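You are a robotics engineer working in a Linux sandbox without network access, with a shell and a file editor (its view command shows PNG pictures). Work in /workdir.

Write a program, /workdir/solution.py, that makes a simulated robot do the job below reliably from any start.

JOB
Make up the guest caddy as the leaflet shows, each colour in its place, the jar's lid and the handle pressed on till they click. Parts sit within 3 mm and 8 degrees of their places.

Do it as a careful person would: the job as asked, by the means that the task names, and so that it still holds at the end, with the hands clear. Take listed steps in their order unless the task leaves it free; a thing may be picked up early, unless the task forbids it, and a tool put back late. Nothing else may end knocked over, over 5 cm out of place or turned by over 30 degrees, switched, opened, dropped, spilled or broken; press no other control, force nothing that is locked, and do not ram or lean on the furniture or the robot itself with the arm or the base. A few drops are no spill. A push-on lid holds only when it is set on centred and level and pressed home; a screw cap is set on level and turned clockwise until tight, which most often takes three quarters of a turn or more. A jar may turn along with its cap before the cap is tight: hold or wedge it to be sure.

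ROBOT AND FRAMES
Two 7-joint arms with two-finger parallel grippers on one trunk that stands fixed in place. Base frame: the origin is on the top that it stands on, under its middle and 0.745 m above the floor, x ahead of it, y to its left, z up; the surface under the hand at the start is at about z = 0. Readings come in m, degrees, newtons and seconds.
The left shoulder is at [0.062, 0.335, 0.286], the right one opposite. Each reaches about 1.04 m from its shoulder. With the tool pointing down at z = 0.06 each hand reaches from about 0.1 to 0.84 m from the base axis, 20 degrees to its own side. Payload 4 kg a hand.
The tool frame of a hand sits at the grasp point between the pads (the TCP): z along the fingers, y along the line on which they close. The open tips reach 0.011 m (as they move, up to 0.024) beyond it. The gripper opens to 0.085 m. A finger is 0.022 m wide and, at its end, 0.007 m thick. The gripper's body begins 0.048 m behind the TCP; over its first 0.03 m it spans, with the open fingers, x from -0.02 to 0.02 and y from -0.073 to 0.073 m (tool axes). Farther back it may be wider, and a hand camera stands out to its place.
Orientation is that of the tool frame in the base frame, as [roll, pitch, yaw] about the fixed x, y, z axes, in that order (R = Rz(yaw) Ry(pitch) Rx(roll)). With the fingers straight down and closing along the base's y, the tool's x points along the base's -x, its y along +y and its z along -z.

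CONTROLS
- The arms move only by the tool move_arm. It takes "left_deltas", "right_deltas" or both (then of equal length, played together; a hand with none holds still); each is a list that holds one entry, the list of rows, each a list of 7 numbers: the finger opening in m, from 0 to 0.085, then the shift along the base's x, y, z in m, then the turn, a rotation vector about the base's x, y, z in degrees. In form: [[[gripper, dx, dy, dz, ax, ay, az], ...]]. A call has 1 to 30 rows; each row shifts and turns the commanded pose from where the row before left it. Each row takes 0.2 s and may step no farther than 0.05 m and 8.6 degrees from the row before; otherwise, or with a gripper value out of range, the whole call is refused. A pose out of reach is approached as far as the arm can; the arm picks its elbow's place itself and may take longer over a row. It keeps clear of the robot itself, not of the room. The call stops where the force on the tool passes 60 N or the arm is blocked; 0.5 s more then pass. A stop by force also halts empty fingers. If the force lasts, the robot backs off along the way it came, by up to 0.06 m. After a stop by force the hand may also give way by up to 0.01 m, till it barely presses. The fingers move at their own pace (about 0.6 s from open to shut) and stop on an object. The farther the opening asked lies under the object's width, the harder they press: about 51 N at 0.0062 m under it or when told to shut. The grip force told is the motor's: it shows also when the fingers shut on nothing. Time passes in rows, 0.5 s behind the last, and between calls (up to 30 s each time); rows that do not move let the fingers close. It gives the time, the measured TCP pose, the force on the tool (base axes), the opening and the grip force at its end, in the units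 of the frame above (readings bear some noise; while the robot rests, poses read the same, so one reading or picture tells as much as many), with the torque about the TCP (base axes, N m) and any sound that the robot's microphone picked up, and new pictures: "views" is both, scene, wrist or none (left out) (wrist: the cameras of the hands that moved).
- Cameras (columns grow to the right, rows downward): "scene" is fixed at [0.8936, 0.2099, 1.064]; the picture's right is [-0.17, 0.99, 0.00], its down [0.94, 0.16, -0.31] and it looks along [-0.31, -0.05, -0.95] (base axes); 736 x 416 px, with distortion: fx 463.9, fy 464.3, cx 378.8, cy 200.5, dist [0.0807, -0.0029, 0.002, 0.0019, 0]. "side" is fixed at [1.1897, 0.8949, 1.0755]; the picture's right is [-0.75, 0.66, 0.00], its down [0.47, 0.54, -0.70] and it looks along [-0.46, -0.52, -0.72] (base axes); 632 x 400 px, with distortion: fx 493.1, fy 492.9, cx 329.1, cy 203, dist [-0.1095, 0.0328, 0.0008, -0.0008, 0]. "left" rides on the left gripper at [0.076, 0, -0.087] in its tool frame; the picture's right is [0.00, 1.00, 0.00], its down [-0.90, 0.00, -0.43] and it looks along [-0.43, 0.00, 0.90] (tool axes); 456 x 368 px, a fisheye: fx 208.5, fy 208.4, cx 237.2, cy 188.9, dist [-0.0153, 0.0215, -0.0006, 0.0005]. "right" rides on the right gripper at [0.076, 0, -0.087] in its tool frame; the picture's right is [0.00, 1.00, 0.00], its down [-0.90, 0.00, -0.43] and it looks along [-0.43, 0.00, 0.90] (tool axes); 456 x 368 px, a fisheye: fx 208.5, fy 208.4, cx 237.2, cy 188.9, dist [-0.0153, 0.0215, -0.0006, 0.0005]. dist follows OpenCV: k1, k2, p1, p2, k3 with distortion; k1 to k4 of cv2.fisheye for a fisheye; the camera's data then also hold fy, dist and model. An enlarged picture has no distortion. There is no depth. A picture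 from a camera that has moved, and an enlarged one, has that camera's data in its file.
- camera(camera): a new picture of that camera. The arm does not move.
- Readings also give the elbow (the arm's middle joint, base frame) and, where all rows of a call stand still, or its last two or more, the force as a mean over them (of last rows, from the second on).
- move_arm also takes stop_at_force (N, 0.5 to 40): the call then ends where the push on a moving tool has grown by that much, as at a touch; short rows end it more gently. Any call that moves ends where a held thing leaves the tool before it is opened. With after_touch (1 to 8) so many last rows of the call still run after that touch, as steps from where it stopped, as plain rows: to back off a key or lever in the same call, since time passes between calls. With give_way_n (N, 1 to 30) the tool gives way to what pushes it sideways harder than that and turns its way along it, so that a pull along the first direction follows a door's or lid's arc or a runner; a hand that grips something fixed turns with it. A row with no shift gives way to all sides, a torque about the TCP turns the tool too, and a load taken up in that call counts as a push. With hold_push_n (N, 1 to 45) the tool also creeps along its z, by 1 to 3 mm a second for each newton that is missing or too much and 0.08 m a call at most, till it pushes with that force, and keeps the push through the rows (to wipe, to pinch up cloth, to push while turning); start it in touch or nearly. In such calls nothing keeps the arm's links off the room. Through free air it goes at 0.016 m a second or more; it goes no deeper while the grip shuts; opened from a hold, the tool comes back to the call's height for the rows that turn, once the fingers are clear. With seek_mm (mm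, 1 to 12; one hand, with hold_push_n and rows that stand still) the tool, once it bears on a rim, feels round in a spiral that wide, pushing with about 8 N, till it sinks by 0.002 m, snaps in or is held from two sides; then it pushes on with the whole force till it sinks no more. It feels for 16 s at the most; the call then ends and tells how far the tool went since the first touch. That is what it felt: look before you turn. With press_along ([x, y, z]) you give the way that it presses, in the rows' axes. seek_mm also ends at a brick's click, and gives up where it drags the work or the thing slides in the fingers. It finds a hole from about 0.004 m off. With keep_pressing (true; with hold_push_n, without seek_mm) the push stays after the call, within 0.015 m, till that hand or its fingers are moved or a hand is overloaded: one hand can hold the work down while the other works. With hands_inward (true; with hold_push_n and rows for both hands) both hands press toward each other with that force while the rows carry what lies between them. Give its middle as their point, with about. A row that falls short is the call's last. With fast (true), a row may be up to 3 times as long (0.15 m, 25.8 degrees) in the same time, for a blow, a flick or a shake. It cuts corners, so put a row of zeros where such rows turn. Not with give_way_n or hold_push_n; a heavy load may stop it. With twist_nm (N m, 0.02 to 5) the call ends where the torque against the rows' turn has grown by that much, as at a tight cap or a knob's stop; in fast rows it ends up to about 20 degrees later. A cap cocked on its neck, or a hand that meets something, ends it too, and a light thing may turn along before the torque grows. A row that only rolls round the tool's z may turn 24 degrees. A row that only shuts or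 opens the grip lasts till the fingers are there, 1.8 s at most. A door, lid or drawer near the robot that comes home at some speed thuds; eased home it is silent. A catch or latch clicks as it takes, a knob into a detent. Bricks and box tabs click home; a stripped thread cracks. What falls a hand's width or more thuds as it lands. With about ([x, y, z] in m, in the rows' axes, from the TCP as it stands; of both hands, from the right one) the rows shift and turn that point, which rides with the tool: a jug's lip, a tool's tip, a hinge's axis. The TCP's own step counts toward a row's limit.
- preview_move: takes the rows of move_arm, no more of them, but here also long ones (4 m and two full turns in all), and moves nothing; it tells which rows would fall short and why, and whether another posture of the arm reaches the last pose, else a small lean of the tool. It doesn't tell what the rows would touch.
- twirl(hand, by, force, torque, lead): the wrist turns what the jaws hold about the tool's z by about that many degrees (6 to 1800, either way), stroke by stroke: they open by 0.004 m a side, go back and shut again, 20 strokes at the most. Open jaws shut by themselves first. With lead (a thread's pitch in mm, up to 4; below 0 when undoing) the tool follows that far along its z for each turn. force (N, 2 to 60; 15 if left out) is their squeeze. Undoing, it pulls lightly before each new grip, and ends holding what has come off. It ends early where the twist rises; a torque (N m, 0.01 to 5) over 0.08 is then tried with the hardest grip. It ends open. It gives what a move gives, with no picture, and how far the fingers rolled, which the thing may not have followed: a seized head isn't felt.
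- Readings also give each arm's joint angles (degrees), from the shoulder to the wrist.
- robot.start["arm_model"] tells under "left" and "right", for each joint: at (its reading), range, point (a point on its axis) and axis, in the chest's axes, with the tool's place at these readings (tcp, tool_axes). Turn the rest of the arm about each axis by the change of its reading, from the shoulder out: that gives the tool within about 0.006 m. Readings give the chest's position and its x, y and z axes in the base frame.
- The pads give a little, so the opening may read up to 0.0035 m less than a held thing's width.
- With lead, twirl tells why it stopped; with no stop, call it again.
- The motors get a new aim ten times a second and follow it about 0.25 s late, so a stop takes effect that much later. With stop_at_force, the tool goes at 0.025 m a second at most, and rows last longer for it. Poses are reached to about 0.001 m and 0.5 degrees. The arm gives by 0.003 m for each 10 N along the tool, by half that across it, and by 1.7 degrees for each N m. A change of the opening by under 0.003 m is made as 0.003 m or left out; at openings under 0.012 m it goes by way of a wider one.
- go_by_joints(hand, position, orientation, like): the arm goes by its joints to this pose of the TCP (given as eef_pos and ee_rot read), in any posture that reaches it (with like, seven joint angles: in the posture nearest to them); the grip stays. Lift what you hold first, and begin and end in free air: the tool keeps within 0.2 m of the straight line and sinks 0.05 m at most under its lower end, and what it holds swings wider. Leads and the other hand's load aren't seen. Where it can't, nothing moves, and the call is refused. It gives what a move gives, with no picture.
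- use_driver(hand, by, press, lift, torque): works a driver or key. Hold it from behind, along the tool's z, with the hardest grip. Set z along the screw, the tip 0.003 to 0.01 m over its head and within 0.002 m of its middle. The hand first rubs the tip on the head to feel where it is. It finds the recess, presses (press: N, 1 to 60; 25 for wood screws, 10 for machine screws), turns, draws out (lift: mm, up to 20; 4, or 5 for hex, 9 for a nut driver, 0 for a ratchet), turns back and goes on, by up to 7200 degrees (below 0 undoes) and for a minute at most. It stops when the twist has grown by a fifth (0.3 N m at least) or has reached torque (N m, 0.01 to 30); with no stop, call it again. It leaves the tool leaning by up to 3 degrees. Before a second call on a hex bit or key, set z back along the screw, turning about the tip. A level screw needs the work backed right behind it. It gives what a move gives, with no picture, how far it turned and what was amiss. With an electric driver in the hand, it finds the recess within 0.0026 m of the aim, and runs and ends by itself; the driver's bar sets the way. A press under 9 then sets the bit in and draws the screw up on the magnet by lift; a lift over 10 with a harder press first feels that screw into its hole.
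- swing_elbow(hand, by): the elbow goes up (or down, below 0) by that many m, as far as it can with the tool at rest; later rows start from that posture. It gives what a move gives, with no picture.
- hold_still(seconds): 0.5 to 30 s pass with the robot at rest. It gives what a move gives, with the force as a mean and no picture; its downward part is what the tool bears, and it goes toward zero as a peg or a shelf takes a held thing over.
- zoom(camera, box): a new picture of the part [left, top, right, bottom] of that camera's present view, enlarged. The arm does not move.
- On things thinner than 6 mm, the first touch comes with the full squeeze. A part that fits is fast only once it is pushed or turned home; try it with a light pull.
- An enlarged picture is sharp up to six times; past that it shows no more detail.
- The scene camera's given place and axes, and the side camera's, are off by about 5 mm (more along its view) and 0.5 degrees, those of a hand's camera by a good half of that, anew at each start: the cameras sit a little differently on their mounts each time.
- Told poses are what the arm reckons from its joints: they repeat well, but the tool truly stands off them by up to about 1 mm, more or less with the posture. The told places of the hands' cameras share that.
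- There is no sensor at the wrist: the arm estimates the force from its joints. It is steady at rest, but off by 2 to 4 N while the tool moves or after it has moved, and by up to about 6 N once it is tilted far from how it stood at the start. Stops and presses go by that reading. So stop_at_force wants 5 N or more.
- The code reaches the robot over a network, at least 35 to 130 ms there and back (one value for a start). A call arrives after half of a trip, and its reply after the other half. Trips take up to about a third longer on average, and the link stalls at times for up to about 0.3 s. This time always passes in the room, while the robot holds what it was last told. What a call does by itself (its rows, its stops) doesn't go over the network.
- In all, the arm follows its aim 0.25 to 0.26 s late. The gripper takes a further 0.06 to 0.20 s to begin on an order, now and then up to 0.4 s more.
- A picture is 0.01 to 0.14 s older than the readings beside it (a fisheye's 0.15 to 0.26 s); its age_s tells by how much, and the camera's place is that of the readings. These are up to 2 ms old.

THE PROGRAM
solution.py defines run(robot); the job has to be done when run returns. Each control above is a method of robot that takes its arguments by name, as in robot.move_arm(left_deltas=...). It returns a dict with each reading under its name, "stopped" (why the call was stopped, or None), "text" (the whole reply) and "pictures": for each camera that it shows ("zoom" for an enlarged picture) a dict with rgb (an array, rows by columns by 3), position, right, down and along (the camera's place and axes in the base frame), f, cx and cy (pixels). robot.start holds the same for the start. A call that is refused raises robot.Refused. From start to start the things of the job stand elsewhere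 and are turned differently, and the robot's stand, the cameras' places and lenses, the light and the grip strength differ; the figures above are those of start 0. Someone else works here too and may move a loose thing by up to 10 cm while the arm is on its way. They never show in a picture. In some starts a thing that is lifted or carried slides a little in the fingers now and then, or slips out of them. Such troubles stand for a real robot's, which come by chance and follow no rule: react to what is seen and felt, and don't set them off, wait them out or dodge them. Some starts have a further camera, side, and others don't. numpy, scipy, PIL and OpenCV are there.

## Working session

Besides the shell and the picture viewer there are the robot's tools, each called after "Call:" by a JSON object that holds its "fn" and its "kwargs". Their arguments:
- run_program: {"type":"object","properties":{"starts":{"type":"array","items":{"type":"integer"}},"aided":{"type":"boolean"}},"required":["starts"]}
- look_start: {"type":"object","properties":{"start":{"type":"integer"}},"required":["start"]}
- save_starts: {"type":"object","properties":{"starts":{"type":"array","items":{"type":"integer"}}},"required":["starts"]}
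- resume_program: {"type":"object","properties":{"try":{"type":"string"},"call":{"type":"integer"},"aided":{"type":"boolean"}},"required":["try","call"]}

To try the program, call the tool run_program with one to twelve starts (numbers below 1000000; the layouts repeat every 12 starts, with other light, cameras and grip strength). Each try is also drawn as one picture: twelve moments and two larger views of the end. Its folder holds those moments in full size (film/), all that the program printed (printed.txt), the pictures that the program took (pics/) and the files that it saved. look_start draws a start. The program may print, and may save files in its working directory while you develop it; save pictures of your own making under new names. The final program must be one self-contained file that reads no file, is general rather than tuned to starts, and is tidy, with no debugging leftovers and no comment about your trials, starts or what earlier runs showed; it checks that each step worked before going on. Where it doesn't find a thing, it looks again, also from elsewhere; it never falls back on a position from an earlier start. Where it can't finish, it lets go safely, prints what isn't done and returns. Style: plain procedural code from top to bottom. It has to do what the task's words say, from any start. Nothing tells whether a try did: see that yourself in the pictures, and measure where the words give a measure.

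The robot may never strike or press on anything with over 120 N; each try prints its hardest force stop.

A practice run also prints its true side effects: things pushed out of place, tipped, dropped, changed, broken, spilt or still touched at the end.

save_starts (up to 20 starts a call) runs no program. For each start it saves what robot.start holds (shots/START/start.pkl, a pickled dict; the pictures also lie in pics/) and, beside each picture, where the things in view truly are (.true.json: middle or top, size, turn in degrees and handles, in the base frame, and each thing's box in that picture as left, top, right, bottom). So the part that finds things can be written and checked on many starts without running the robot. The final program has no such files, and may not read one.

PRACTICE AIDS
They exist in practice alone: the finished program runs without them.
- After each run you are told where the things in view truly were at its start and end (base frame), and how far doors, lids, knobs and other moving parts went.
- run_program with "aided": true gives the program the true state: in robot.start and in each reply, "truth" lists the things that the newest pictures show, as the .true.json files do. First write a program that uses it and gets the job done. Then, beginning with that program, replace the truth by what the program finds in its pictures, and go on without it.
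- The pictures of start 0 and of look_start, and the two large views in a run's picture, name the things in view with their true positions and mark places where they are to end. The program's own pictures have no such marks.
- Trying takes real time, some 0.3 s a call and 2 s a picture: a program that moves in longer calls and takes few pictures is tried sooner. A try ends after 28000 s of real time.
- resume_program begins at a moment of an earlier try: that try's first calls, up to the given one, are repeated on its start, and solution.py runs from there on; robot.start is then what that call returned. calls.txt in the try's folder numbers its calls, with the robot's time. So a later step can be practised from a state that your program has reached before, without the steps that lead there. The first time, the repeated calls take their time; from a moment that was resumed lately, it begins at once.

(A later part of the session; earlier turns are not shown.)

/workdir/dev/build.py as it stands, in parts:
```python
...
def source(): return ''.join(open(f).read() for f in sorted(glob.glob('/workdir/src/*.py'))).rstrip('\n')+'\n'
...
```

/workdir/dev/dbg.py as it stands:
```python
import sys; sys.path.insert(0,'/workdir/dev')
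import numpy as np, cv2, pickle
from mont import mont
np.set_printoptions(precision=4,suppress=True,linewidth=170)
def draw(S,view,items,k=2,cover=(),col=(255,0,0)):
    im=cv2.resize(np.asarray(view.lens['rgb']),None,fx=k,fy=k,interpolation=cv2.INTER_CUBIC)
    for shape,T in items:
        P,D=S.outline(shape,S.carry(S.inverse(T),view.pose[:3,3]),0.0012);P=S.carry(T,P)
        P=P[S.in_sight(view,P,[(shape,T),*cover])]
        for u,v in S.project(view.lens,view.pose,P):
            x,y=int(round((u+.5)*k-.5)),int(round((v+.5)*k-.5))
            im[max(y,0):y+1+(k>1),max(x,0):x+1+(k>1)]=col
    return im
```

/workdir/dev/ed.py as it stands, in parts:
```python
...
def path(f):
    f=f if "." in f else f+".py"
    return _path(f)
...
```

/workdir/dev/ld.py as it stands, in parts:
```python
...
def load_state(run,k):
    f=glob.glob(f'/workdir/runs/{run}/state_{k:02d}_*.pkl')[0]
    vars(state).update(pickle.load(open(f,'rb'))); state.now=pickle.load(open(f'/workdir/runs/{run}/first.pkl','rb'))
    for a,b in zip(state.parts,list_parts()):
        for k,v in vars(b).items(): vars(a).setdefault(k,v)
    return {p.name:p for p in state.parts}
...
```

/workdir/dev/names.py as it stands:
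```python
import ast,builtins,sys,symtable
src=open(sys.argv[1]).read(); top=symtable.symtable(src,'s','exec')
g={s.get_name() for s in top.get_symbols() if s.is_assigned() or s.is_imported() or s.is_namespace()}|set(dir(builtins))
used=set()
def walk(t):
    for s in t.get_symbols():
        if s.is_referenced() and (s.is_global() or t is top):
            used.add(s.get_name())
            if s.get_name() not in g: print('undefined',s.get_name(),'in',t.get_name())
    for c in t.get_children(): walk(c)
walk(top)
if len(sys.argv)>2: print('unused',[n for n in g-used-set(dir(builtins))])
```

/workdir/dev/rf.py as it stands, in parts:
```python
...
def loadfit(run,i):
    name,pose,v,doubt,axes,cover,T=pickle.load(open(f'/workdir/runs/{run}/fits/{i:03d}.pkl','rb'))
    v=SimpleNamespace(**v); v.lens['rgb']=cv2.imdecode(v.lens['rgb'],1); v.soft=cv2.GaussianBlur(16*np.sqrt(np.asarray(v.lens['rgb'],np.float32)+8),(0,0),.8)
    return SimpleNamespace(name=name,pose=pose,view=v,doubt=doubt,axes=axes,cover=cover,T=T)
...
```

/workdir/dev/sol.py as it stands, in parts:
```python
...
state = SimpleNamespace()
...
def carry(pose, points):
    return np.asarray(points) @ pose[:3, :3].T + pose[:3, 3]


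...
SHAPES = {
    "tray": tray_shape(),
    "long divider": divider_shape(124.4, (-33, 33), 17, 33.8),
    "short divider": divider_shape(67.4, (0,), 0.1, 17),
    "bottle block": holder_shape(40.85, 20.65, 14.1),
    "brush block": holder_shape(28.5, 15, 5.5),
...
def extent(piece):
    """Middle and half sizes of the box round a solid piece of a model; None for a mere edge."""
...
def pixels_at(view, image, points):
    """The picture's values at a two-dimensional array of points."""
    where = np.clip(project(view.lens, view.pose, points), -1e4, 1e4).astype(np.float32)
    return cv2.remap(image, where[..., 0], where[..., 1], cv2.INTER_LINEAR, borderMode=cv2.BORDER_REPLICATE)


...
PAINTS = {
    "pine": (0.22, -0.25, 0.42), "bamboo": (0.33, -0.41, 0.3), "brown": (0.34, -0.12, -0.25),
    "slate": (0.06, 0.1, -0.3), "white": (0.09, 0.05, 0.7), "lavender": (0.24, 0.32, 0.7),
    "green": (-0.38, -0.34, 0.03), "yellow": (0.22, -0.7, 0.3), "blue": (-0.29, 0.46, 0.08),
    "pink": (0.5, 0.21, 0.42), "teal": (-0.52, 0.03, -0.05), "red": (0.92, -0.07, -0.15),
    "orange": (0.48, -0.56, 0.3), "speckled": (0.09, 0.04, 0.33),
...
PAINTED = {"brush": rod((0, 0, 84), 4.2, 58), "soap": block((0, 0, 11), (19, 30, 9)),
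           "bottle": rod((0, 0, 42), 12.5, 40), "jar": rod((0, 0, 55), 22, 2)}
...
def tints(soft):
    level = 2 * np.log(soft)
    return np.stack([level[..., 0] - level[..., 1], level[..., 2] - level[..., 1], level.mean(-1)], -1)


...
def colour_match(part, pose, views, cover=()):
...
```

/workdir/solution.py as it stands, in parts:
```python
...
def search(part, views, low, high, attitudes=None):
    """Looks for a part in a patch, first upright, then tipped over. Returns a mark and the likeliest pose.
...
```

```bash
cd /workdir && cat src/45_look*
```

```text
# ---------------------------------------------------------------- keeping track of the parts

def look_closely(part, *doubts):
    """Measures a part with the working hand's camera. Returns whether it is about where it was thought."""
    mark, pose = examine(part, part.pose, state.working, *doubts)
    part.pose, part.sure = (pose, True) if mark > SEEN else (part.pose, False)
    return part.sure


def view_from_above(point, radius, turn, ahead):
    """Takes the working hand over a point and gives its camera's view of what lies round it."""
    hand = state.working
    state.opening[hand] = OPEN
    travel(hand, viewing_pose(hand, point, 0.12 + 0.7 * radius, turn, ahead))
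    pause(hand)
    return look_at(hand, np.r_[point[:2], 0.04] + CORNERS * (radius, radius, 0.02))


def look_after(part, *doubts):
    """Measures a part that the hand has just left. It looks across a divider, whose height and slope don't show edge on."""
    hand, point = state.working, middle_of(part)
    if "divider" not in part.kind or tilt_of(part.pose) > 30:
        return look_closely(part, *doubts)
    turns = (yaw_of(part.pose) - bearing(hand, point) + 90) % 180 - np.array([450, 270, 90])
    turn = min(turns[(turns > -325) & (turns < -35)], key=lambda turn: abs(turn - wrist_turn(hand, tool_pose(hand))))
    travel(hand, viewing_pose(hand, point, 0.11, turn, 0))
    pause(hand)
    view = look_at(hand, box_round(SHAPES[part.kind], part.pose, 0.016))
    sunk = raised(part.pose, ground_under(point) - lowest(SHAPES[part.kind], part.pose))
    mark, pose = best_of(judge(part, pose, [view], doubt) for pose in (part.pose, sunk)
                         for doubt in ((1.5, 1.5, 2, 1, 1, 1), (4, 4, 12, 7, 7, 2)))
    part.pose, part.sure = (pose, True) if mark > SEEN else (part.pose, False)
    return part.sure


def look_round(part, point):
    """Searches for the part near a point: from above, and unless it plainly stands there, from three sides.

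    Returns a mark and the likeliest pose.
    """
    distance = {hand: np.linalg.norm(point - SHOULDER[hand]) - 0.15 * (hand == state.working) for hand in HANDS}
    use(min(HANDS, key=distance.get))
    hand, middle = state.working, carry(inverse(state.tray), point)[:2]
    turn = np.clip(wrist_turn(hand, tool_pose(hand)), -320, -40)
    view = view_from_above(point, 0.13, turn, 0.045)
    guesses = [pose for pose in (part.stand, goal_of(part)) if pose is not None]
    best = best_of(examine(part, pose, hand, (4, 4, 4, 3, 3, 20 if part.kind == "brush" else 4))
                   for pose in guesses if np.linalg.norm(pose[:2, 3] - point[:2]) < 0.05)
    if best[0] < SURE:
        best = best_of([best, search(part, [view], middle - 0.13, middle + 0.13)])
    if best[0] > SURE and tilt_of(best[1]) < 10:
        return best
    shape, findings = SHAPES[part.kind], []
    centre = frame(*bounds(shape)[0])
    point = point if best[0] < SEEN or np.linalg.norm((best[1] @ centre)[:2, 3] - point[:2]) < 0.04 else ((best[1] @ centre)[:3, 3] + point) / 2
    turns = sorted((-60, -180, -300), reverse=turn > -180)
    views = [view_from_above(point, 0.06 + bounds(shape)[1].max(), turn, -0.015) for turn in turns]
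    dump('round', part, views, point, best)
    for rough in mould(part, views, point) + ([best[1]] if best[0] > 0.4 else []):
        mark, pose = judge(part, rough, views, (7, 7, 9, 12, 12, 12))
        flips = [pose @ centre @ turned(axis, 180) @ inverse(centre) for axis in range(3) if mark > 0.45]
        findings += [judge(part, flip, views, (3, 3, 3, 4, 4, 4)) for flip in [pose] + flips]
    return best_of((mark + 0.02 * pose[2, 2], pose) for mark, pose in findings)


def find_again(part):
    """Looks for a part that is not where it was: nearby first, then all over, from one camera after another."""
    mark, pose = (0.0, None) if part.pose is None else look_round(part, middle_of(part))
    if mark < 0.7:
        use(None)
        far_mark, far_pose = search(part, far_views(*TABLE), *TABLE)
        if far_mark > SURE and tilt_of(far_pose) < 10:
            mark, pose = far_mark, far_pose
        elif far_mark > 0.45:
            mark, pose = best_of([(mark, pose), look_round(part, carry(far_pose, bounds(SHAPES[part.kind])[0]))])
    for x, y in ((x, y) for y in (0.36, 0.18, 0, -0.18, -0.36) for x in (-0.09, 0.08)):
        if mark < SEEN:
            mark, pose = look_round(part, carry(state.tray, (x, y, 0)))
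    part.pose, part.sure = pose if mark > SEEN else None, True
    note('find_again', part.name, mark, part.pose is not None and step_between(np.eye(4), inverse(state.tray) @ part.pose) / (MM, MM, MM, 1, 1, 1))


def notice_moves(without):
    """Follows up the loose parts that someone has moved. Returns whether there were any."""
    hand, moved = state.working, False
    cameras = [far_views(*TABLE), [look(hand)]]
    for part in state.parts:
        if part is without or part.done or part.pose is None or part.stand is not None:
            continue
        corners = box_round(SHAPES[part.kind], part.pose, -0.004)
        seeing = [views for views in cameras if np.any([in_sight(view, corners) for view in views], 0).mean() > 0.7]
        if not seeing or any(judge(part, part.pose, views, (4, 4, 2, 0, 0, 3))[0] > 0.7 for views in seeing):
            continue
        middle = carry(inverse(state.tray), middle_of(part))[:2]
        mark, pose = best_of(search(part, views, middle - 0.12, middle + 0.12, [np.eye(4)]) for views in cameras)
        note('  doubted', part.name, mark, pose is not None and step_between(part.pose, pose) / (MM, MM, MM, 1, 1, 1))
        if mark > 0.72 and np.abs(box_round(SHAPES[part.kind], pose, 0).mean(0) - corners.mean(0)).max() > 0.005:
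            part.pose, moved = pose, True
    return moved


def measure_in_hand(part):
    """Measures how the part sits between the pads, where it may have slid or swung. Returns by how many degrees."""
    hand, shape = part.hand, SHAPES[part.kind]
    tool = tool_pose(hand)
    pivot, cover, before = tool @ frame(z=tip_of(part.width) - 0.009), models_near(tool, part), tool @ part.in_hand
    view, roll = look_at(hand, box_round(shape, before, 0.012)), 1.8
    if part.kind == "handle":
        pivot[:3, 3], roll = carry(before, (0, 0, BAR * MM)), 7
    pose, support = fit(shape, before, [view], (3, 2, 3, roll, 3, 1.5), pivot, cover)
    if support < 0.88:
        slid = fit(shape, before, [view], (3, 2, 20, roll, 6, 1.5), pivot, cover)
        pose, support = slid if slid[1] > support + 0.08 else (pose, support)
    if support < 0.7:
        view = look_at(hand, pivot[:3, 3] + CORNERS * bounds(shape)[1].max() * 1.3)
        for swing in (0, -22, 22, -45, 45, -68, 68, -90, 90):
            swung = fit(shape, pivot @ turned(1, swing) @ inverse(pivot) @ before, [view], (8, 2, 20, 2, 14, 2), pivot, cover)
            pose, support = swung if swung[1] > max(support + 0.1, 0.76) else (pose, support)
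    if support > SEEN:
        part.in_hand = inverse(tool) @ pose
    return np.linalg.norm(turn_between(before, tool @ part.in_hand))


def measure_hosts(part):
    """Measures the tray, and the part that takes this one, with the camera of the hand that brings it."""
    hand, host, shape = part.hand, part.host, SHAPES["tray"]
    load = SHAPES[part.kind], tool_pose(hand) @ part.in_hand
    view = look_at(hand, box_round(shape, state.tray, 0.004))
    pose, support = fit(shape, state.tray, [view], (3.5, 3.5, 1.5, 0.3, 0.3, 0.7), cover=standing_models()[1:] + [load])
    state.tray = pose if support > SEEN else state.tray
    if host:
        shape, cover = SHAPES[host.kind], standing_models(host) + [load]
        view = look_at(hand, box_round(shape, host.pose, 0.004))
        fits = [fit(shape, guess, [view], (3.5, 3.5, 1.5, 0.3, 0.3, 1.5), cover=cover) for guess in (host.pose, goal_of(host))]
        pose, support = max(fits, key=lambda found: found[1])
        host.pose = pose if support > SEEN else host.pose


def centring(part):
    """A small shift of the aim, by which a part that goes into a loose block nudges that toward its cell's middle."""
    if not part.host or part.kind == "lid":
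        return np.eye(4)
    return frame(*np.clip((goal_of(part.host) - part.host.pose)[:2, 3], -0.8 * MM, 0.8 * MM))


def in_place(part, proud, aside=2.6):
    """Whether the part was seen at its place, standing at most so many mm too high and to the side."""
    if part.pose is None or part.hand or not part.sure:
        return False
    middle = frame(*bounds(SHAPES[part.kind])[0])
    misses = [step_between(goal_of(part) @ turn @ middle, part.pose @ middle) for turn in symmetries(part.kind)]
    return any(np.abs(miss[:2]).max() < aside * MM and -3 * MM < miss[2] < proud * MM
               and np.linalg.norm(miss[3:]) < (9 if part.kind in ROUND else 6) for miss in misses)
```

```bash
cd /workdir && cat src/50_job*
```

```text
# ---------------------------------------------------------------- taking and putting

# How far the jaws are told to close under a part's width (mm); cartons and soap bear less.
SQUEEZE = {"carton": 1.45, "soap": 2, "bottle": 3.5}
# How far above its place a part's underside is when it is just clear of what takes it (mm).
ENTRY = {"long divider": 26, "short divider": 34, "bottle block": 34, "brush block": 34, "dish": 34, "bottle": 44,
         "brush": 44, "jar": 44, "lid": 8, "soap": 6, "carton": 70, "handle": 28}
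CLICKS = ("lid", "handle")
TRIES = 14


def overhang(part, tool, opening):
    """How far the part reaches up between the fingers, from their tips."""
    return tip_of(opening) - carry(inverse(tool) @ part.pose, frame_points(SHAPES[part.kind]))[:, 2].min()


def feels(hand, part):
    return width_of(hand) > 2.5 * MM and state.now[hand + "_finger_force"] > (0.8 if part.kind == "carton" else 3)


def close_on(hand, part, width):
    """Shuts the jaws on the part. A carton is only just squeezed, and more only if it is not felt."""
    for more in np.arange(0, 3.1, 0.5) if part.kind == "carton" else [0]:
        if more:
            set_opening(hand, width + 4 * MM)
        set_opening(hand, width - (SQUEEZE.get(part.kind, 7) + more) * MM)
        note('grip', width_of(hand) / MM, state.now[hand + '_finger_force'])
        if feels(hand, part):
            return -4.5 * MM < width_of(hand) - width < 1.5 * MM
    return False


def grip(plan):
    """Measures the part from close by and shuts the jaws on it. Returns whether the hand has it."""
    hand, part = plan.hand, plan.part
    use(hand)
    planned = part.pose @ plan.grasp
    over = overhang(part, planned, plan.width)
    state.opening[hand] = plan.opening
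    travel(hand, backed(planned, over + 0.035))
    pause(hand)
    moved = not part.hand and notice_moves(part)
    if not look_closely(part, (6, 6, 3, 1.5, 1.5, 25 if part.kind == "brush" else 4), (25, 25, 4, 3, 3, 20)):
        return False
    if part.stand is not None and np.linalg.norm((part.pose - part.stand)[:3, 3]) < 0.006 and tilt_of(part.pose) < 3:
        part.stand = frame(*part.pose[:2, 3], MAT_Z, yaw_of(part.pose))
    grasp = part.pose @ plan.grasp
    if moved or np.abs(step_between(planned, grasp) / (4 * MM, 4 * MM, 4 * MM, 4, 4, 4)).max() > 1:
        return False
    follow(hand, [backed(grasp, over + 0.008)])
    settle(hand, backed(grasp, over + 0.008), 0.4)
    stop = creep(hand, grasp[:3, 3] - tool_pose(hand)[:3, 3], 7)
    miss = step_between(np.eye(4), inverse(grasp) @ tool_pose(hand))
    if stop and miss[2] < -2 * MM or not close_on(hand, part, plan.width):
        set_opening(hand, plan.opening)
        draw(hand, -(over + 0.02) * grasp[:3, 2])
        part.sure = False
        return False
    part.hand, part.width = hand, plan.width
    part.in_hand = inverse(plan.grasp @ stepped(np.eye(4), miss * (1, 0, 1, 0, 1, 0)))
    part.pose = tool_pose(hand) @ part.in_hand
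    return True


def still_held(part):
    """Whether the hand still has the part; if not, it is taken to lie somewhere under the hand."""
    if part.hand and not feels(part.hand, part):
        part.pose, part.hand, part.sure = tool_pose(part.hand) @ part.in_hand, None, False
        note('LOST', part.name, step_between(np.eye(4), inverse(state.tray) @ part.pose) / (MM, MM, MM, 1, 1, 1))
    return part.hand is not None


def let_go(part, slide=0.0):
    """Opens the jaws, draws the hand off the part and measures where that has come to stand."""
    hand, tool = part.hand, tool_pose(part.hand)
    part.pose, part.hand = raised(tool @ part.in_hand, -slide), None
    set_opening(hand, release_opening(part.width))
    draw(hand, -(overhang(part, tool, part.width) + slide + 0.03) * tool[:3, 2])
    pause(hand)
    look_after(part, (1.2, 1.2, 1.2, 1, 1, 1), (4, 4, 8, 3, 3, 4))


def put(plan):
    """Brings the held part over the plan's goal, lines it up by sight and lowers it. It stays in the hand if that fails."""
    hand, part, goal, final = plan.hand, plan.part, plan.goal, plan.purpose == "place"
    turn = inverse(goal_of(part)) @ goal
    entry = ENTRY[part.kind] * MM if final else 0.03 if part.stand is not None else 0.008
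    travel(hand, raised(goal @ inverse(part.in_hand), entry + 0.022))
    for attempt in range(3):
        pause(hand)
        if not still_held(part) or measure_in_hand(part) > 14:
            return
        if final:
            measure_hosts(part)
            goal = (np.eye(4) if attempt else centring(part)) @ goal_of(part) @ turn
        tool = goal @ inverse(part.in_hand)
        slide = plan.slide and max(0, (goal @ plan.grasp - tool)[2, 3] + plan.slide)
        beyond = 8 * MM if part.kind == "handle" else max(0, 1.8 * MM - slide) - slide
        settle(hand, raised(tool, entry + 0.008), 0.25 if entry > 0.01 or final else 0.8)
        creep(hand, -UP * (tool_pose(hand)[2, 3] - tool[2, 3] + beyond), 7 if final else 5)
        short = tool_pose(hand)[2, 3] - tool[2, 3] - slide
        if final and "divider" in part.kind and 0.8 * MM < short < 16.3 * MM:
            note('put', part.name, 'short', short / MM)
            creep(hand, -UP * (short + 5 * MM), 16)
            short = np.clip(tool_pose(hand)[2, 3] - tool[2, 3], -MM, 0)
        note('put', part.name, 'short', short / MM, 'slide', slide / MM, 'off', step_between(tool, tool_pose(hand)) / (MM, MM, MM, 1, 1, 1), state.now[hand + '_force'])
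        if not still_held(part):
            return
        if -6 * MM < short < (9 if part.kind in CLICKS or attempt or not final else 5) * MM:
            return let_go(part, slide)
        draw(hand, UP * (entry + 0.015 - slide - short))


def put_aside(part):
    """Gets the held part out of the hand: upright on a rest if it can, else as it hangs, down onto free mat."""
    hand = part.hand
    for _ in range(2):
        way = SimpleNamespace(part=part, pose=tool_pose(hand) @ part.in_hand, hand=hand, grasp=inverse(part.in_hand),
                              width=part.width, rank=0, taking=10)
        plan = first_plan(rest_plan([way], rest) for rest in rests(part))
        if plan:
            put(plan)
        if not part.hand:
            return
    tools = [pointing_down(*spot_[:2, 3], 0.16, bearing(hand, spot_[:3, 3]) - 180) for spot_ in free_spots(part)]
    tools = [tool for tool in tools if reaches(hand, tool)]
    if tools:
        travel(hand, tools[0])
    creep(hand, -UP * min(0.3, tool_pose(hand)[2, 3] - MAT_Z - tip_of(part.width) - 2 * MM), 5)
    let_go(part)


def hand_over(part, inward):
    """Holds the part out upright for the other hand, which takes it from above. Returns that hand's plan, or None."""
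    giver, taker = part.hand, other_hand(part.hand)
    pause(giver)
    measure_in_hand(part)
    way = offering_way(giver, part, inverse(part.in_hand), inward)
    if not way:
        return None
    travel(giver, way[0])
    follow(giver, way[1:])
    pause(giver)
    for _ in range(4):
        if not still_held(part):
            break
        measure_in_hand(part)
        part.pose = tool_pose(giver) @ part.in_hand
        use(taker)
        plan = taking_over_plan(part)
        note('plan over', plan and (plan.purpose, plan.merit, plan.grasp[:3, 3]))
        if plan and grip(plan):
            set_opening(giver, width_of(giver) + 0.02)
            draw(giver, -0.05 * way[-1][:3, 2])
            backs = np.linspace((0, 0.1, 0), (0, 0.2, 0.06), len(way)) * (1, np.sign(SHOULDER[giver][1]), 1)
            follow(giver, [frame(*back) @ pose for back, pose in zip(backs, way[::-1])])
            state.working = giver
            use(taker)
            return plan
    if state.working == taker:
        travel(taker, parking_pose(taker))
    state.working = giver
    follow(giver, way[::-1])
    return None


def carry_out(plan):
    """Takes the plan's part and puts it where the plan says. The hand is empty afterward."""
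    part = plan.part
    if not grip(plan):
        return
    state.clicks = 0
    draw(plan.hand, 0.04 * UP)
    if still_held(part) and plan.purpose == "offer":
        plan = hand_over(part, plan.inward)
    if still_held(part) and plan:
        put(plan)
    if still_held(part):
        put_aside(part)


def press_home(part):
    """Presses on the part's middle with shut fingers, harder and harder, till it clicks or bottoms out.

    The arm yields outward as it pushes, so each step takes that back, and it leaves the way it came.
    Returns how far above its place the part was felt to stand at the end.
    """
    hand = state.working
    height = sum(bounds(SHAPES[part.kind]))[2]
    top = carry(part.pose, (0, 0, height))
    tool = pointing_down(*top[:2], top[2] + tip_of(0), yaw_of(tool_pose(hand)))
    state.opening[hand] = 0
    follow(hand, [raised(tool, 0.03)])
    pause(hand)
    settle(hand, raised(tool, 0.008), 0.5)
    idle = np.array(state.now[hand + "_force"])
    creep(hand, -0.012 * UP, 5)
    outward = np.array([np.cos(bearing(hand, top) * DEG), np.sin(bearing(hand, top) * DEG)])
    steps = []
    while len(steps) < 22:
        force = state.now[hand + "_force"] - idle
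        note('press', force, step_between(tool, tool_pose(hand)) / (MM, MM, MM, 1, 1, 1), state.clicks)
        if force[2] > (30 if part.kind not in CLICKS else 8 if state.clicks else 52):
            break
        back = top[:2] - tool_pose(hand)[:2, 3] + 0.15 * MM * force[:2] - 0.8 * MM * outward
        steps.append(np.r_[np.clip(back, -2.5 * MM, 2.5 * MM), -2.2 * MM, 0, 0, 0])
        if send(hand, [steps[-1], np.zeros(6)]):
            break
    proud = carry(tool_pose(hand), (0, 0, tip_of(0)))[2] - height - goal_of(part)[2, 3]
    note('felt proud', proud / MM)
    send(hand, [-step for step in steps[::-1]] + [np.r_[0.005 * UP, 0, 0, 0]] * 5)
    set_opening(hand, OPEN)
    look_after(part, (3, 3, 4, 2, 2, 1), (3, 3, 16, 4, 4, 1))
    return proud


def seat(part):
    """Presses home a part that sits at its place and needs it. Returns whether the part is now as it should be."""
    if part.kind in CLICKS:
        if in_place(part, 8):
            press_home(part)
            return state.clicks > 0
        return False
    if "divider" in part.kind:
        return in_place(part, 2) or in_place(part, 16) and press_home(part) < 1.5 * MM and in_place(part, 8)
    return in_place(part, 5)


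def do_step(part):
    """Puts one part in its place; where it takes that, by way of a rest or after clearing a neighbour."""
    for _ in range(TRIES):
        for other in state.parts:
            if not other.sure or other is part and part.pose is None:
                find_again(other)
        if part.pose is None:
            raise Stuck(f"the {part.name} was not found")
        if not seat(part):
            plan = own_plan(part) or clearing_plan(part)
            if not plan:
                raise Stuck(f"there is no way to take the {part.name}")
            note('plan', plan.part.name, plan.purpose, plan.hand, plan.width, plan.opening, plan.merit)
            carry_out(plan)
            continue
        goal = goal_of(part)
        askew = 0 if part.kind in ROUND else (yaw_of(part.pose) - yaw_of(goal) + 90) % 180 - 90
        note('PLACE', part.name, True, step_between(goal, part.pose)[:3] / MM, 'in tray', (inverse(state.tray) @ part.pose)[:3, 3] / MM)
        part.pose = frame(*part.pose[:2, 3], goal[2, 3], yaw_of(goal) + askew)
        part.done = part.sure = True
        return
    raise Stuck(f"the {part.name} does not go into its place")


# ---------------------------------------------------------------- the job

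def list_parts():
    """The parts in the leaflet's order, each with its place in the tray or in the part that takes it."""
    parts = {}
    for name, kind, colour, host, x, y, z, yaw in (
            ("long divider", "long divider", "pine", None, 0, 0, FLOOR, 0),
            ("left short divider", "short divider", "pine", None, 0, -33, FLOOR, 90),
            ("right short divider", "short divider", "pine", None, 0, 33, FLOOR, 90),
            ("left bottle block", "bottle block", "brown", None, -33.5, -78.5, FLOOR, 0),
            ("right bottle block", "bottle block", "brown", None, -33.5, 78.5, FLOOR, 0),
            ("toothbrush block", "brush block", "slate", None, -33.5, 0, FLOOR, 0),
            ("soap dish", "dish", "white", None, 33.5, -78.5, FLOOR, 0),
            ("green bottle", "bottle", "green", "left bottle block", 0, -20.55, 0, 0),
            ("yellow bottle", "bottle", "yellow", "left bottle block", 0, 20.55, 0, 0),
            ("blue bottle", "bottle", "blue", "right bottle block", 0, -20.55, 0, 0),
            ("pink bottle", "bottle", "pink", "right bottle block", 0, 20.55, 0, 0),
            ("teal toothbrush", "brush", "teal", "toothbrush block", 0, -15, 0, 0),
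            ("red toothbrush", "brush", "red", "toothbrush block", 0, 15, 0, 0),
            ("jar", "jar", "speckled", None, 33.5, 0, FLOOR, 0),
            ("soap", "soap", "lavender", "soap dish", 0, 0, 38, 0),
            ("jar's lid", "lid", "bamboo", "jar", 0, 0, 52.3, 0),
            ("orange carton", "carton", "orange", None, 33.5, 57.8, FLOOR, 0),
            ("white carton", "carton", "white", None, 33.5, 99.2, FLOOR, 0),
            ("handle", "handle", "bamboo", None, 0, 0, 8, 0)):
        parts[name] = SimpleNamespace(name=name, kind=kind, colour=colour, host=parts.get(host), pose=None, stand=None,
                                      hand=None, sure=True, done=False, place=frame(x * MM, y * MM, z * MM, yaw))
    return list(parts.values())


def begin(robot):
    state.robot, state.now, state.working, state.clicks = robot, dict(robot.start), None, 0
    state.opening = {hand: OPEN for hand in HANDS}
    state.mount = {camera: np.eye(4) for camera in robot.start["pictures"]}
    state.seat = {hand: inverse(tool_pose(hand)) @ told_pose(robot.start["pictures"][hand]) for hand in HANDS}
    state.mat_tints, state.least_height = {}, 0.16
    state.parts = list_parts()


def survey():
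    """Parks the hands, finds the tray, trues the cameras on it and finds the parts."""
    for hand in HANDS:
        start, park = tool_pose(hand), parking_pose(hand)
        park[:3, :3] = start[:3, :3]
        follow(hand, [raised(start, max(0, park[2, 3] - start[2, 3])), park])
    state.tray = spot_tray(look("scene"))[0]
    seen = see_tray("scene")[0]
    state.tray = frame(*seen[:2, 3], MAT_Z, yaw_of(seen))
    for hand in HANDS[::-1]:
        use(hand)
        if not any(true_hand_camera(hand) for _ in range(3)):
            raise Stuck("the tray was not found")
    use(None)
    if not any(true_fixed_camera("scene") for _ in range(3)):
        raise Stuck("the scene camera does not show the tray")
    views = far_views(*TABLE)
    for part in state.parts[-1:] + state.parts[:-1]:
        mark, pose = search(part, views, *TABLE)
        part.pose = pose if mark > SEEN else None
        note('found', part.name, mark, part.pose is not None and (inverse(state.tray) @ part.pose)[:3, 3] / MM)
    for part in state.parts:
        if part.pose is None:
            find_again(part)
    for kind in ("short divider", "bottle block"):
        first, second = [part for part in state.parts if part.kind == kind]
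        if first.pose is not None and second.pose is not None and (inverse(state.tray) @ (first.pose - second.pose))[1, 3] > 0:
            first.pose, second.pose = second.pose, first.pose
    for part in state.parts:
        if part.kind in STANDS and part.pose is not None and tilt_of(part.pose) < 10:
            part.stand = frame(*part.pose[:2, 3], MAT_Z, yaw_of(part.pose))
    state.least_height = MAT_Z + 0.02


def look_over():
    """Looks again at the parts that a knock could have shifted in their places, and marks those to be done again."""
    for part in state.parts:
        if part.done and part.kind in ("brush", "soap", "carton"):
            if not look_closely(part, (2, 2, 2, 2, 2, 3), (6, 6, 6, 8, 8, 20)):
                find_again(part)
            part.done = in_place(part, 5, 3.2)
            note('over', part.name, part.done)


def run(robot):
    begin(robot)
    try:
        survey()
        for part in state.parts[:-1]:
            do_step(part)
        use(placing_hand(state.parts[-1]))
        view_from_above(state.tray[:3, 3], 0.15, -180, 0.03)
        look_over()
        for part in state.parts:
            if not part.done:
                do_step(part)
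    except (Stuck, robot.Refused) as trouble:
        print("Stopped:", trouble)
        print("Not done:", ", ".join(part.name for part in state.parts if not part.done))
    for part in filter(None, map(load_of, HANDS)):
        with suppress(Stuck, robot.Refused):
            use(part.hand)
            put_aside(part)
    with suppress(Stuck, robot.Refused):
        use(None)
```

```bash
cd /workdir && cat dev/build.py dev/mk.sh dev/w_log.py dev/w_stress.py dev/rf.py dev/ld.py dev/st.py dev/res.sh dev/w_drop.py
```

```text
import glob,sys
def source(): return ''.join(open(f).read() for f in sorted(glob.glob('/workdir/src/*.py'))).rstrip('\n')+'\n'
if __name__=='__main__':
    s=source()
    open('/workdir/dev/sol.py','w').write(s)
    for w in sys.argv[1:]: s+='\n\n'+open(f'/workdir/dev/w_{w}.py').read()
    open('/workdir/solution.py','w').write(s)
#!/bin/bash
# mk.sh [python statements appended]; env W = extra wrappers
cd /workdir; python3 dev/build.py log $W; for a in "$@"; do echo "$a" >> solution.py; done; python3 dev/names.py solution.py
import sys, os, pickle, time, traceback
sys.path.insert(0, '/workdir/dev')
import dbg
cv2.setNumThreads(1)
np.set_printoptions(precision=2, suppress=True, linewidth=200)
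_S = SimpleNamespace(calls=0, pics=0, f=None, t0=time.time(), part='')
def note(*a):
    if _S.f is None: _S.f = open('log.txt', 'w')
    print(f'[{_S.calls}]', *[round(float(x), 4) if isinstance(x, (float, np.floating)) else x for x in a], file=_S.f, flush=True)
_KNOWN = ('time', 'left', 'right', 'chest')
class _Proxy:
    def __init__(s, r): s.r = r; s.start = r.start; s.Refused = r.Refused
    def __getattr__(s, n):
        def call(**k):
            o = getattr(s.r, n)(**k); _S.calls += 1
            if n not in ('zoom', 'camera', 'preview_move'):
                extra = [l for l in o['text'].split('\n') if not l.startswith(_KNOWN)]
                extra = [l.split('; the commanded')[0].replace('the force on the tool changed by as much as was asked', 'touch') for l in extra]
                if extra: note('  !', n, extra)
                for h in HANDS:
                    if hasattr(state, 'tray'):
                        e = np.array(o[h + '_elbow']); p = np.eye(4); p[:3, :3] = Rotation.from_euler('xyz', o[h + '_ee_rot'], degrees=True).as_matrix(); p[:3, 3] = o[h + '_eef_pos']
                        t = np.linspace(0, 1, 15)[:, None]; pts = np.vstack([SHOULDER[h] + t * (e - SHOULDER[h]), e + t * (wrist_of(p) - e)])
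                        d = LEAFLET.query(carry(inverse(state.tray), pts))[0].min()
                        if d < .06: note('  arm near leaflet', h, d, o[h + '_joint angles'])
            return o
        return call
_fit = fit
def fit(shape, pose, views, doubt, axes=None, cover=()):
    T, s = _fit(shape, pose, views, doubt, axes, cover)
    chain = []; fr = sys._getframe(1)
    while fr and len(chain) < 8: chain.append(fr.f_code.co_name); fr = fr.f_back
    chain = [c for c in chain if c not in ('judge', 'examine', 'look_closely', '<genexpr>', '<listcomp>', 'best_of')]
    if len(views) == 1 and chain[0] not in ('search', 'notice_moves', 'see_tray', 'true_hand_camera'):
        name = [k for k, v in SHAPES.items() if v is shape] or ['?']
        who = chain[0]
        os.makedirs('fits', exist_ok=True); _S.pics += 1
        me = SimpleNamespace(outline=outline, carry=carry, inverse=inverse, in_sight=in_sight, project=project)
        cv2.imwrite(f'fits/{_S.pics:03d}.jpg', dbg.draw(me, views[0], [(shape, T)], 1, cover)[:, :, ::-1])
        v = views[0]; pickle.dump((name[0], pose, {**vars(v), 'soft': None, 'lens': {**v.lens, 'rgb': cv2.imencode('.png', np.asarray(v.lens['rgb']))[1]}}, doubt, axes, cover, T), open(f'fits/{_S.pics:03d}.pkl', 'wb'))
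        d = step_between(np.eye(4), inverse(axes) @ T @ inverse(pose) @ axes) if axes is not None else step_between(inverse(state.tray) @ pose, inverse(state.tray) @ T)
        note('   fit', _S.pics, who, name[0], round(s, 2), d / (MM, MM, MM, 1, 1, 1))
    return T, s
_step = do_step
def do_step(part):
    if not RESUME or state.parts.index(part) >= int(RESUME.split('state_')[1][:2]): pickle.dump({k: v for k, v in vars(state).items() if k not in ('robot', 'now')}, open(f'state_{state.parts.index(part):02d}_call{_S.calls}.pkl', 'wb'))
    if RESUME and state.parts.index(part) < int(RESUME.split('state_')[1][:2]): return
    if ONLY and state.parts.index(part) not in ONLY: return
    if state.parts.index(part) >= STOP: raise Stuck('stop')
    note('STEP', part.name, 't', state.now['time'], 'real', round(time.time() - _S.t0))
    _step(part)
def dump(tag, part, views, *rest):
    _S.dumps = getattr(_S, 'dumps', 0) + 1
    V = [{**vars(v), 'soft': None, 'lens': {**v.lens, 'rgb': cv2.imencode('.png', np.asarray(v.lens['rgb']))[1]}} for v in views]
    pickle.dump(({k: v for k, v in vars(state).items() if k not in ('robot', 'now')}, part.name, V, rest), open(f'{tag}_{_S.dumps}.pkl', 'wb'))
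    note('dump', tag, _S.dumps, part.name)
STOP = 99
ONLY = None
RESUME = None
_run = run
def run(robot):
    global survey
    if RESUME:
        saved = pickle.load(open(RESUME, 'rb'))
        first = pickle.load(open(os.path.dirname(RESUME) + '/first.pkl', 'rb'))
        now = dict(robot.start); p = _Proxy(robot); p.start = first; _S.calls = int(RESUME.split('call')[1][:-4]); pickle.dump(first, open('first.pkl', 'wb'))
        def survey():
            fresh = state.parts
            vars(state).update(saved); state.now = first | now
            for a, b in zip(state.parts, fresh):
                a.place = b.place
                for k, v in vars(b).items(): vars(a).setdefault(k, v)
    else:
        p = _Proxy(robot); pickle.dump(dict(robot.start), open('first.pkl', 'wb'))
    try: _run(p)
    except Exception:
        note(traceback.format_exc()); raise
    finally: note('END real', round(time.time() - _S.t0))
import random
RATE = 0.25
RATES = {}
_R = SimpleNamespace(armed=None, rng=None, truth=[], n={})
_carry_out = carry_out
def carry_out(plan):
    _R.rng = _R.rng or random.Random(float(state.tray[0, 3]))
    rate = RATES.get(plan.part.kind, RATE) / (1 + 3 * _R.n.get(plan.part.name, 0))
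    _R.armed = (_R.rng.random() < .3 and 'lift' or 'travel') if _R.rng.random() < rate else None
    try: _carry_out(plan)
    finally: _R.armed = None
def _drop(hand, steps):
    part = load_of(hand); _R.armed = None; _R.n[part.name] = _R.n.get(part.name, 0) + 1
    w = state.opening[hand]; wide = min(OPEN, part.width + .012)
    rows = [[float(w if k < len(steps) - 2 else wide), *map(float, s)] for k, s in enumerate(steps)] + [[float(wide)] + [0.] * 6]
    ask('move_arm', **{hand + '_deltas': [rows[-30:]]}, views='none'); pause(hand); pause(hand); note('DROP', part.name)
    return 'the held thing left the tool'
_follow, _draw = follow, draw
def follow(hand, poses):
    if _R.armed == 'travel' and load_of(hand):
        path = list(accumulate(spaced([tool_pose(hand), *poses]), stepped, initial=tool_pose(hand)))
        k = _R.rng.randint(2, len(path)); j = max(1, k - 8)
        if j > 1 and _follow(hand, path[1:j]): return state.now['stopped']
        return _drop(hand, spaced([tool_pose(hand), *path[j:k]]))
    return _follow(hand, poses)
def draw(hand, shift):
    if _R.armed == 'lift' and load_of(hand):
        return _drop(hand, np.tile(np.r_[shift, 0, 0, 0] / 6, (6, 1)))
    return _draw(hand, shift)
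_ask = ask
_NAMES = {'green': 'shampoo', 'yellow': 'conditioner', 'blue': 'body wash', 'pink': 'lotion', 'orange': 'bath cap', 'teal': 'travel tooth', 'red': 'travel tooth', 'lavender': 'lavender', 'slate': 'toothbrush block'}
def ask(control, **k):
    _ask(control, **k)
    if control in ('zoom', 'camera') and state.now.get('truth'): _R.truth = (_R.truth + list(state.now['truth']))[-80:]
_find_again = find_again
def find_again(part):
    _R.truth = []
    _find_again(part)
    key = _NAMES.get(part.colour) or ('nail' if part.kind == 'carton' else part.kind)
    seen = {(tuple(t.get('centre', ())), t.get('tilt'), t.get('yaw')) for t in _R.truth if key in t['name']}
    if part.pose is not None: seen = sorted(seen, key=lambda t: np.linalg.norm(t[0] - middle_of(part)))[:1]
    for c, tilt, yaw in seen: note('   TRUE', part.name, carry(inverse(state.tray), c) / MM, 'tilt', tilt, part.pose is not None and ('tilt', round(tilt_of(part.pose)), 'miss', ((middle_of(part) - c) / MM).round(1)))
_step2 = do_step
def do_step(part):
    if part.host and not part.host.done or getattr(part, 'failed', 0): return
    try: _step2(part)
    except Stuck as e:
        if str(e) == 'stop': raise
        note('FAILED', part.name, e); print('FAILED', e); part.failed = 1
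        pickle.dump({k: v for k, v in vars(state).items() if k not in ('robot', 'now')}, open(f'failed_{state.parts.index(part):02d}.pkl', 'wb'))
        if 'divider' in part.kind: raise
from sol import *
import sol,pickle,glob,sys,dbg
np.set_printoptions(precision=2,suppress=True,linewidth=200)
def loadfit(run,i):
    name,pose,v,doubt,axes,cover,T=pickle.load(open(f'/workdir/runs/{run}/fits/{i:03d}.pkl','rb'))
    v=SimpleNamespace(**v); v.lens['rgb']=cv2.imdecode(v.lens['rgb'],1); v.soft=cv2.GaussianBlur(16*np.sqrt(np.asarray(v.lens['rgb'],np.float32)+8),(0,0),.8)
    return SimpleNamespace(name=name,pose=pose,view=v,doubt=doubt,axes=axes,cover=cover,T=T)
def scaled(shape,k):
    return [(p[0],*[x*k if not isinstance(x,int) else x for x in p[1:]]) for p in shape]
def rel(F,T):
    A=F.axes if F.axes is not None else frame(*F.pose[:3,3])
    return step_between(inverse(A)@F.pose,inverse(A)@T)/(MM,MM,MM,1,1,1)
from sol import *
import sol,pickle,glob,sys,json,dbg,time
np.set_printoptions(precision=2,suppress=True,linewidth=200)
sol.note=lambda *a:print(*a)
def load_state(run,k):
    f=glob.glob(f'/workdir/runs/{run}/state_{k:02d}_*.pkl')[0]
    vars(state).update(pickle.load(open(f,'rb'))); state.now=pickle.load(open(f'/workdir/runs/{run}/first.pkl','rb'))
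    for a,b in zip(state.parts,list_parts()):
        for k,v in vars(b).items(): vars(a).setdefault(k,v)
    return {p.name:p for p in state.parts}
def load_view(run,name,camera,width=0.085):
    pic=json.load(open(f'/workdir/runs/{run}/pics/{name}.json')); pic['rgb']=cv2.imread(f'/workdir/runs/{run}/pics/{name}.png')[:,:,::-1].copy()
    v=make_view(camera,pic)
    v.hands=[(gripper_shape(width),v.told@inverse(state.seat[camera]),camera)] if camera in HANDS else []
    return v
def tp(P): return step_between(np.eye(4),inverse(state.tray)@P)/(MM,MM,MM,1,1,1)
def load_round(run,k,tag='round'):
    st,name,V,rest=pickle.load(open(f'/workdir/runs/{run}/{tag}_{k}.pkl','rb'))
    vars(state).update(st); state.now=pickle.load(open(f'/workdir/runs/{run}/first.pkl','rb')); views=[]
    for v in V:
        v=SimpleNamespace(**v); v.lens['rgb']=cv2.imdecode(v.lens['rgb'],1); v.soft=cv2.GaussianBlur(16*np.sqrt(np.asarray(v.lens['rgb'],np.float32)+8),(0,0),.8); views.append(v)
    return next(p for p in state.parts if p.name==name),views,rest
def pt(six): return state.tray@stepped(np.eye(4),np.array(six)*(MM,MM,MM,1,1,1))
import sys,re,glob,os
# st.py RUN [step-name regex]: story of the steps in which something was lost or failed
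for d in sorted(glob.glob('/workdir/runs/'+sys.argv[1]+'*')):
    steps=[]; cur=['',[]]
    for l in open(d+'/log.txt'):
        l=re.sub(r'\s+',' ',l).replace('[ ','[').replace('np.float64',''); t=l.split(' ',1)[-1]
        if t.startswith('STEP'): cur=[t[5:].split(' t ')[0],[]]; steps.append(cur)
        else: cur[1].append(l)
    print('==',d.split('/')[-1])
    for name,L in steps:
        if len(sys.argv)>2:
            if re.search(sys.argv[2],name):
                print(' *',name)
                for l in L:
                    if not re.search(os.environ.get('X',r'\] (search|mould|press|dump|grip|over) |look_round'),l): print('   ',re.sub(r'(\.\d)\d+(?=[ \]])',r'\1',l)[:150] if ' plan ' not in l and ' fit ' not in l else l[:130])
            continue
        if not any(re.search('LOST|FAILED|find_again',l) for l in L): continue
        out=[]
        for l in L:
            t=l.split(' ',1)[-1]; w=t.split()
            if t.startswith('LOST'): out.append('LOST@'+','.join(str(round(float(x))) for x in t[t.find('[')+1:].split()[:3]))
            elif t.startswith('plan over'): out.append('over:'+(w[2].strip("(',") if w[2]!='None' else 'None'))
            elif t.startswith('plan'):
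                n=' '.join(w[1:-5]); out.append((n+':' if n!=name else '')+w[-5][:2]+w[-4][0]+str(round(float(w[-3])*1e3)))
            elif t.startswith('find_again'):
                m=re.match(r'find_again (.*?) ([\d.]+) (.*)',t); out.append(f"F({m[1] if m[1]!=name else ''}{float(m[2]):.2f})")
            elif t.startswith('TRUE'):
                m=re.search(r"tilt (\S+) \('tilt', (\d+), 'miss', array\(\[(.*)\]",t)
                if m: out[-1]+=f"t{m[2]}/{m[1]}e{max(abs(float(x)) for x in m[3].split(',')):.0f}"
            elif t.startswith('FAILED'): out.append('FAILED')
            elif t.startswith('PLACE'): out.append('ok')
        print('  ',name+':',' '.join(out)[:420])
#!/bin/bash
# res.sh RUN K [statements]
f=$(ls /workdir/runs/$1/state_$(printf %02d $2)_* | head -1); echo $f; shift; shift; W="drop" /workdir/dev/mk.sh "RESUME='$f'" "$@"
DROPS = {}
_put = put
def put(plan):
    part = plan.part
    d = DROPS.pop(part.name, None)
    if not d: return _put(plan)
    hand = part.hand
    poses = [state.tray @ frame(d[0] * MM, d[1] * MM, d[2] * MM, d[3]) @ turned(1, s * d[4]) for s in (1, -1)]
    tools = [pose @ t @ inverse(part.in_hand) for pose in poses for t in symmetries('bottle' if part.kind == 'brush' else part.kind)]
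    tool = min(tools, key=lambda t: abs(wrist_turn(hand, t) + 180) + 1000 * (not reaches(hand, t)) + 1000 * stretch(hand, t))
    travel(hand, tool); note('DROP', part.name)
    if part.hand and feels(hand, part): set_opening(hand, part.width + .03); pause(hand)
    still_held(part)
```

```bash
cd /workdir && cat > dev/final.py <<'E'
import re, ast, sys
sys.path.insert(0,'/workdir/dev')
from build import source
s=''.join(l for l in source().splitlines(True) if not re.match(r'\s*(note|dump)\(',l))
s=re.sub(r'\n{4,}','\n\n\n',s)
ast.parse(s)
assert not re.search(r'\b(note|dump)\(',s)
open('/workdir/solution.py','w').write(s)
print(len(s.splitlines()),'lines; longest',max(map(len,s.splitlines())))
E
python3 dev/final.py && python3 dev/names.py solution.py; cp -r src dev/src_bak5; python3 dev/st.py 029_start1014 "left bottle block" | head -60
```

```text
1981 lines; longest 146
== 029_start1014
 * left bottle block
    [207] plan left bottle block place left 0.058 0.071 15.3059 
    [217] fit 24 grip bottle block 1.0 [-0.04 -0.24 -0.25 -0.34 -0.09 -0.43] 
    [217] fit 25 grip bottle block 0.68 [-15.6 0.16 0.24 -0.42 -0.02 -1.93] 
    [242] find_again left bottle block 0.8 [-104.4 -185.2 24.8 21.6 -43.0 -54.8] 
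    [242] TRUE left bottle block [-106.8 -205.3 21.9] tilt 0 ('tilt', 46, 'miss', array([5.3, 24.1, 18.1])) 
    [242] FAILED left bottle block there is no way to take the left bottle block 
```

```bash
cd /workdir/dev && cat > t14.py <<'E'
from ld import *
from rf import loadfit
run=sys.argv[1]; P=load_state(run,int(sys.argv[2]))
print({c:(np.median(t,0),len(t)) for c,t in state.mat_tints.items()})
ims=[]
for a in sys.argv[3:]:
    i,name=a.split(':'); F=loadfit(run,int(i)); part=P[name]
    middle, half = extent(PAINTED.get(part.kind, SHAPES[part.kind][0]))
    pts = carry(F.T, middle + np.random.default_rng(0).uniform(-0.7, 0.7, (150, 3)) * half)
    s=pixels_at(F.view,F.view.soft,pts[None])[0]
    print(name,F.view.camera,'match',colour_match(part,F.T,[F.view],F.cover),'tint',np.median(tints(s),0)-np.median(state.mat_tints[F.view.camera],0),'paint',PAINTS[part.colour], 'rgb',np.median((s/16)**2-8,0))
    ims.append(cv2.resize(F.view.lens['rgb'],(456,456)))
cv2.imwrite('a.png',np.hstack(ims)[:,:,::-1])
E
grep -n "fit .* grip" ../runs/029_start1014/log.txt | cut -c1-90 | head -40; python3 t14.py 029_start1014 3 "24:left bottle block"
```

```text
49:[94]    fit 1 grip long divider 1.0 [ 0.28  0.15 -0.11 -0.08  0.12  0.21]
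61:[129]    fit 8 grip short divider 1.0 [ 0.7  -0.3   0.42 -0.24 -0.01  0.14]
73:[168]    fit 15 grip short divider 1.0 [-1.05 -0.5   0.   -0.04 -0.13  0.05]
89:[217]    fit 24 grip bottle block 1.0 [-0.04 -0.24 -0.25 -0.34 -0.09 -0.43]
90:[217]    fit 25 grip bottle block 0.68 [-15.6    0.16   0.24  -0.42  -0.02  -1.93]
117:[251]    fit 26 grip bottle block 0.97 [-0.85 -0.36 -0.1   0.26 -0.28  0.02]
119:[259]    fit 27 grip bottle block 0.97 [ 0.32 -0.    0.14 -0.02 -0.11  0.01]
128:[290]    fit 31 grip brush block 0.95 [ 0.32  0.09 -0.28 -0.05 -0.04 -0.03]
129:[290]    fit 32 grip brush block 0.8 [-0.21  0.05 -0.07  0.21  0.   -0.07]
135:[314]    fit 33 grip brush block 0.94 [ 0.05 -0.02 -0.2   0.01 -0.11 -0.06]
136:[314]    fit 34 grip brush block 0.81 [-0.2  -0.01 -0.07  0.18 -0.06 -0.14]
142:[338]    fit 35 grip brush block 0.9 [-0.38 -0.29 -0.53  0.06 -0.04  0.06]
143:[338]    fit 36 grip brush block 0.79 [-0.11  0.08  0.04  0.18 -0.07 -0.35]
149:[362]    fit 37 grip brush block 0.91 [ 0.11 -0.81 -0.4  -0.03 -0.04  0.08]
150:[362]    fit 38 grip brush block 0.81 [-0.08 -0.07  0.08  0.06 -0.07 -0.21]
156:[386]    fit 39 grip brush block 0.88 [-0.11 -0.4  -0.7  -0.02 -0.07  0.14]
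157:[386]    fit 40 grip brush block 0.75 [-0.07 -0.07  0.11  0.04 -0.04 -0.23]
158:[386]    fit 41 grip brush block 0.84 [ 0.27  0.51  0.    0.   -0.    0.06]
164:[410]    fit 42 grip brush block 0.88 [-0.36 -0.39 -0.97 -0.   -0.03  0.05]
165:[410]    fit 43 grip brush block 0.75 [-0.02 -0.07  0.04  0.06 -0.08 -0.19]
166:[410]    fit 44 grip brush block 0.84 [ 0.3   0.63  0.    0.   -0.    0.03]
172:[434]    fit 45 grip brush block 0.9 [-0.24 -0.49 -0.69 -0.02 -0.06 -0.01]
173:[434]    fit 46 grip brush block 0.75 [ 0.03 -0.02  0.06  0.06 -0.05 -0.04]
174:[434]    fit 47 grip brush block 0.9 [ 0.2   0.44  0.    0.   -0.    0.  ]
180:[458]    fit 48 grip brush block 0.89 [-0.22 -0.26 -0.64  0.02 -0.1   0.03]
181:[458]    fit 49 grip brush block 0.77 [ 0.01 -0.03  0.09  0.04 -0.02 -0.09]
182:[458]    fit 50 grip brush block 0.89 [ 0.17  0.37  0.    0.   -0.    0.01]
188:[482]    fit 51 grip brush block 0.89 [-0.3  -0.64 -0.94  0.   -0.07 -0.  ]
189:[482]    fit 52 grip brush block 0.77 [ 0.02 -0.06  0.03  0.03 -0.01 -0.07]
190:[482]    fit 53 grip brush block 0.89 [ 0.27  0.5   0.    0.   -0.    0.03]
196:[506]    fit 54 grip brush block 0.88 [-0.4  -0.41 -1.13  0.   -0.08 -0.05]
197:[506]    fit 55 grip brush block 0.75 [ 0.01 -0.08  0.02  0.03 -0.04 -0.08]
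198:[506]    fit 56 grip brush block 0.87 [ 0.31  0.56  0.    0.   -0.    0.07]
204:[530]    fit 57 grip brush block 0.87 [ 0.04 -0.27 -0.63  0.03 -0.09 -0.01]
205:[530]    fit 58 grip brush block 0.76 [ 0.02 -0.08  0.05  0.   -0.03 -0.08]
206:[530]    fit 59 grip brush block 0.88 [ 0.18  0.31  0.    0.   -0.    0.03]
212:[554]    fit 60 grip brush block 0.87 [-0.02 -0.25 -0.52  0.03 -0.14  0.01]
213:[554]    fit 61 grip brush block 0.77 [ 0.04 -0.08  0.05  0.   -0.05 -0.09]
219:[578]    fit 62 grip brush block 0.89 [-0.37 -0.28 -1.07  0.01 -0.06  0.01]
220:[578]    fit 63 grip brush block 0.77 [ 0.03 -0.1   0.01  0.01 -0.06 -0.09]
{'right': (array([-0.1 , -0.09,  9.79], dtype=float32), 192), 'left': (array([-0.02, -0.18,  9.96], dtype=float32), 192), 'scene': (array([-0.06, -0.1 , 10.07], dtype=float32), 48)}
left bottle block left match 0.0 tint [ 0.13 -0.01 -0.48] paint (0.34, -0.12, -0.25) rgb [51.36 44.54 35.47]
```

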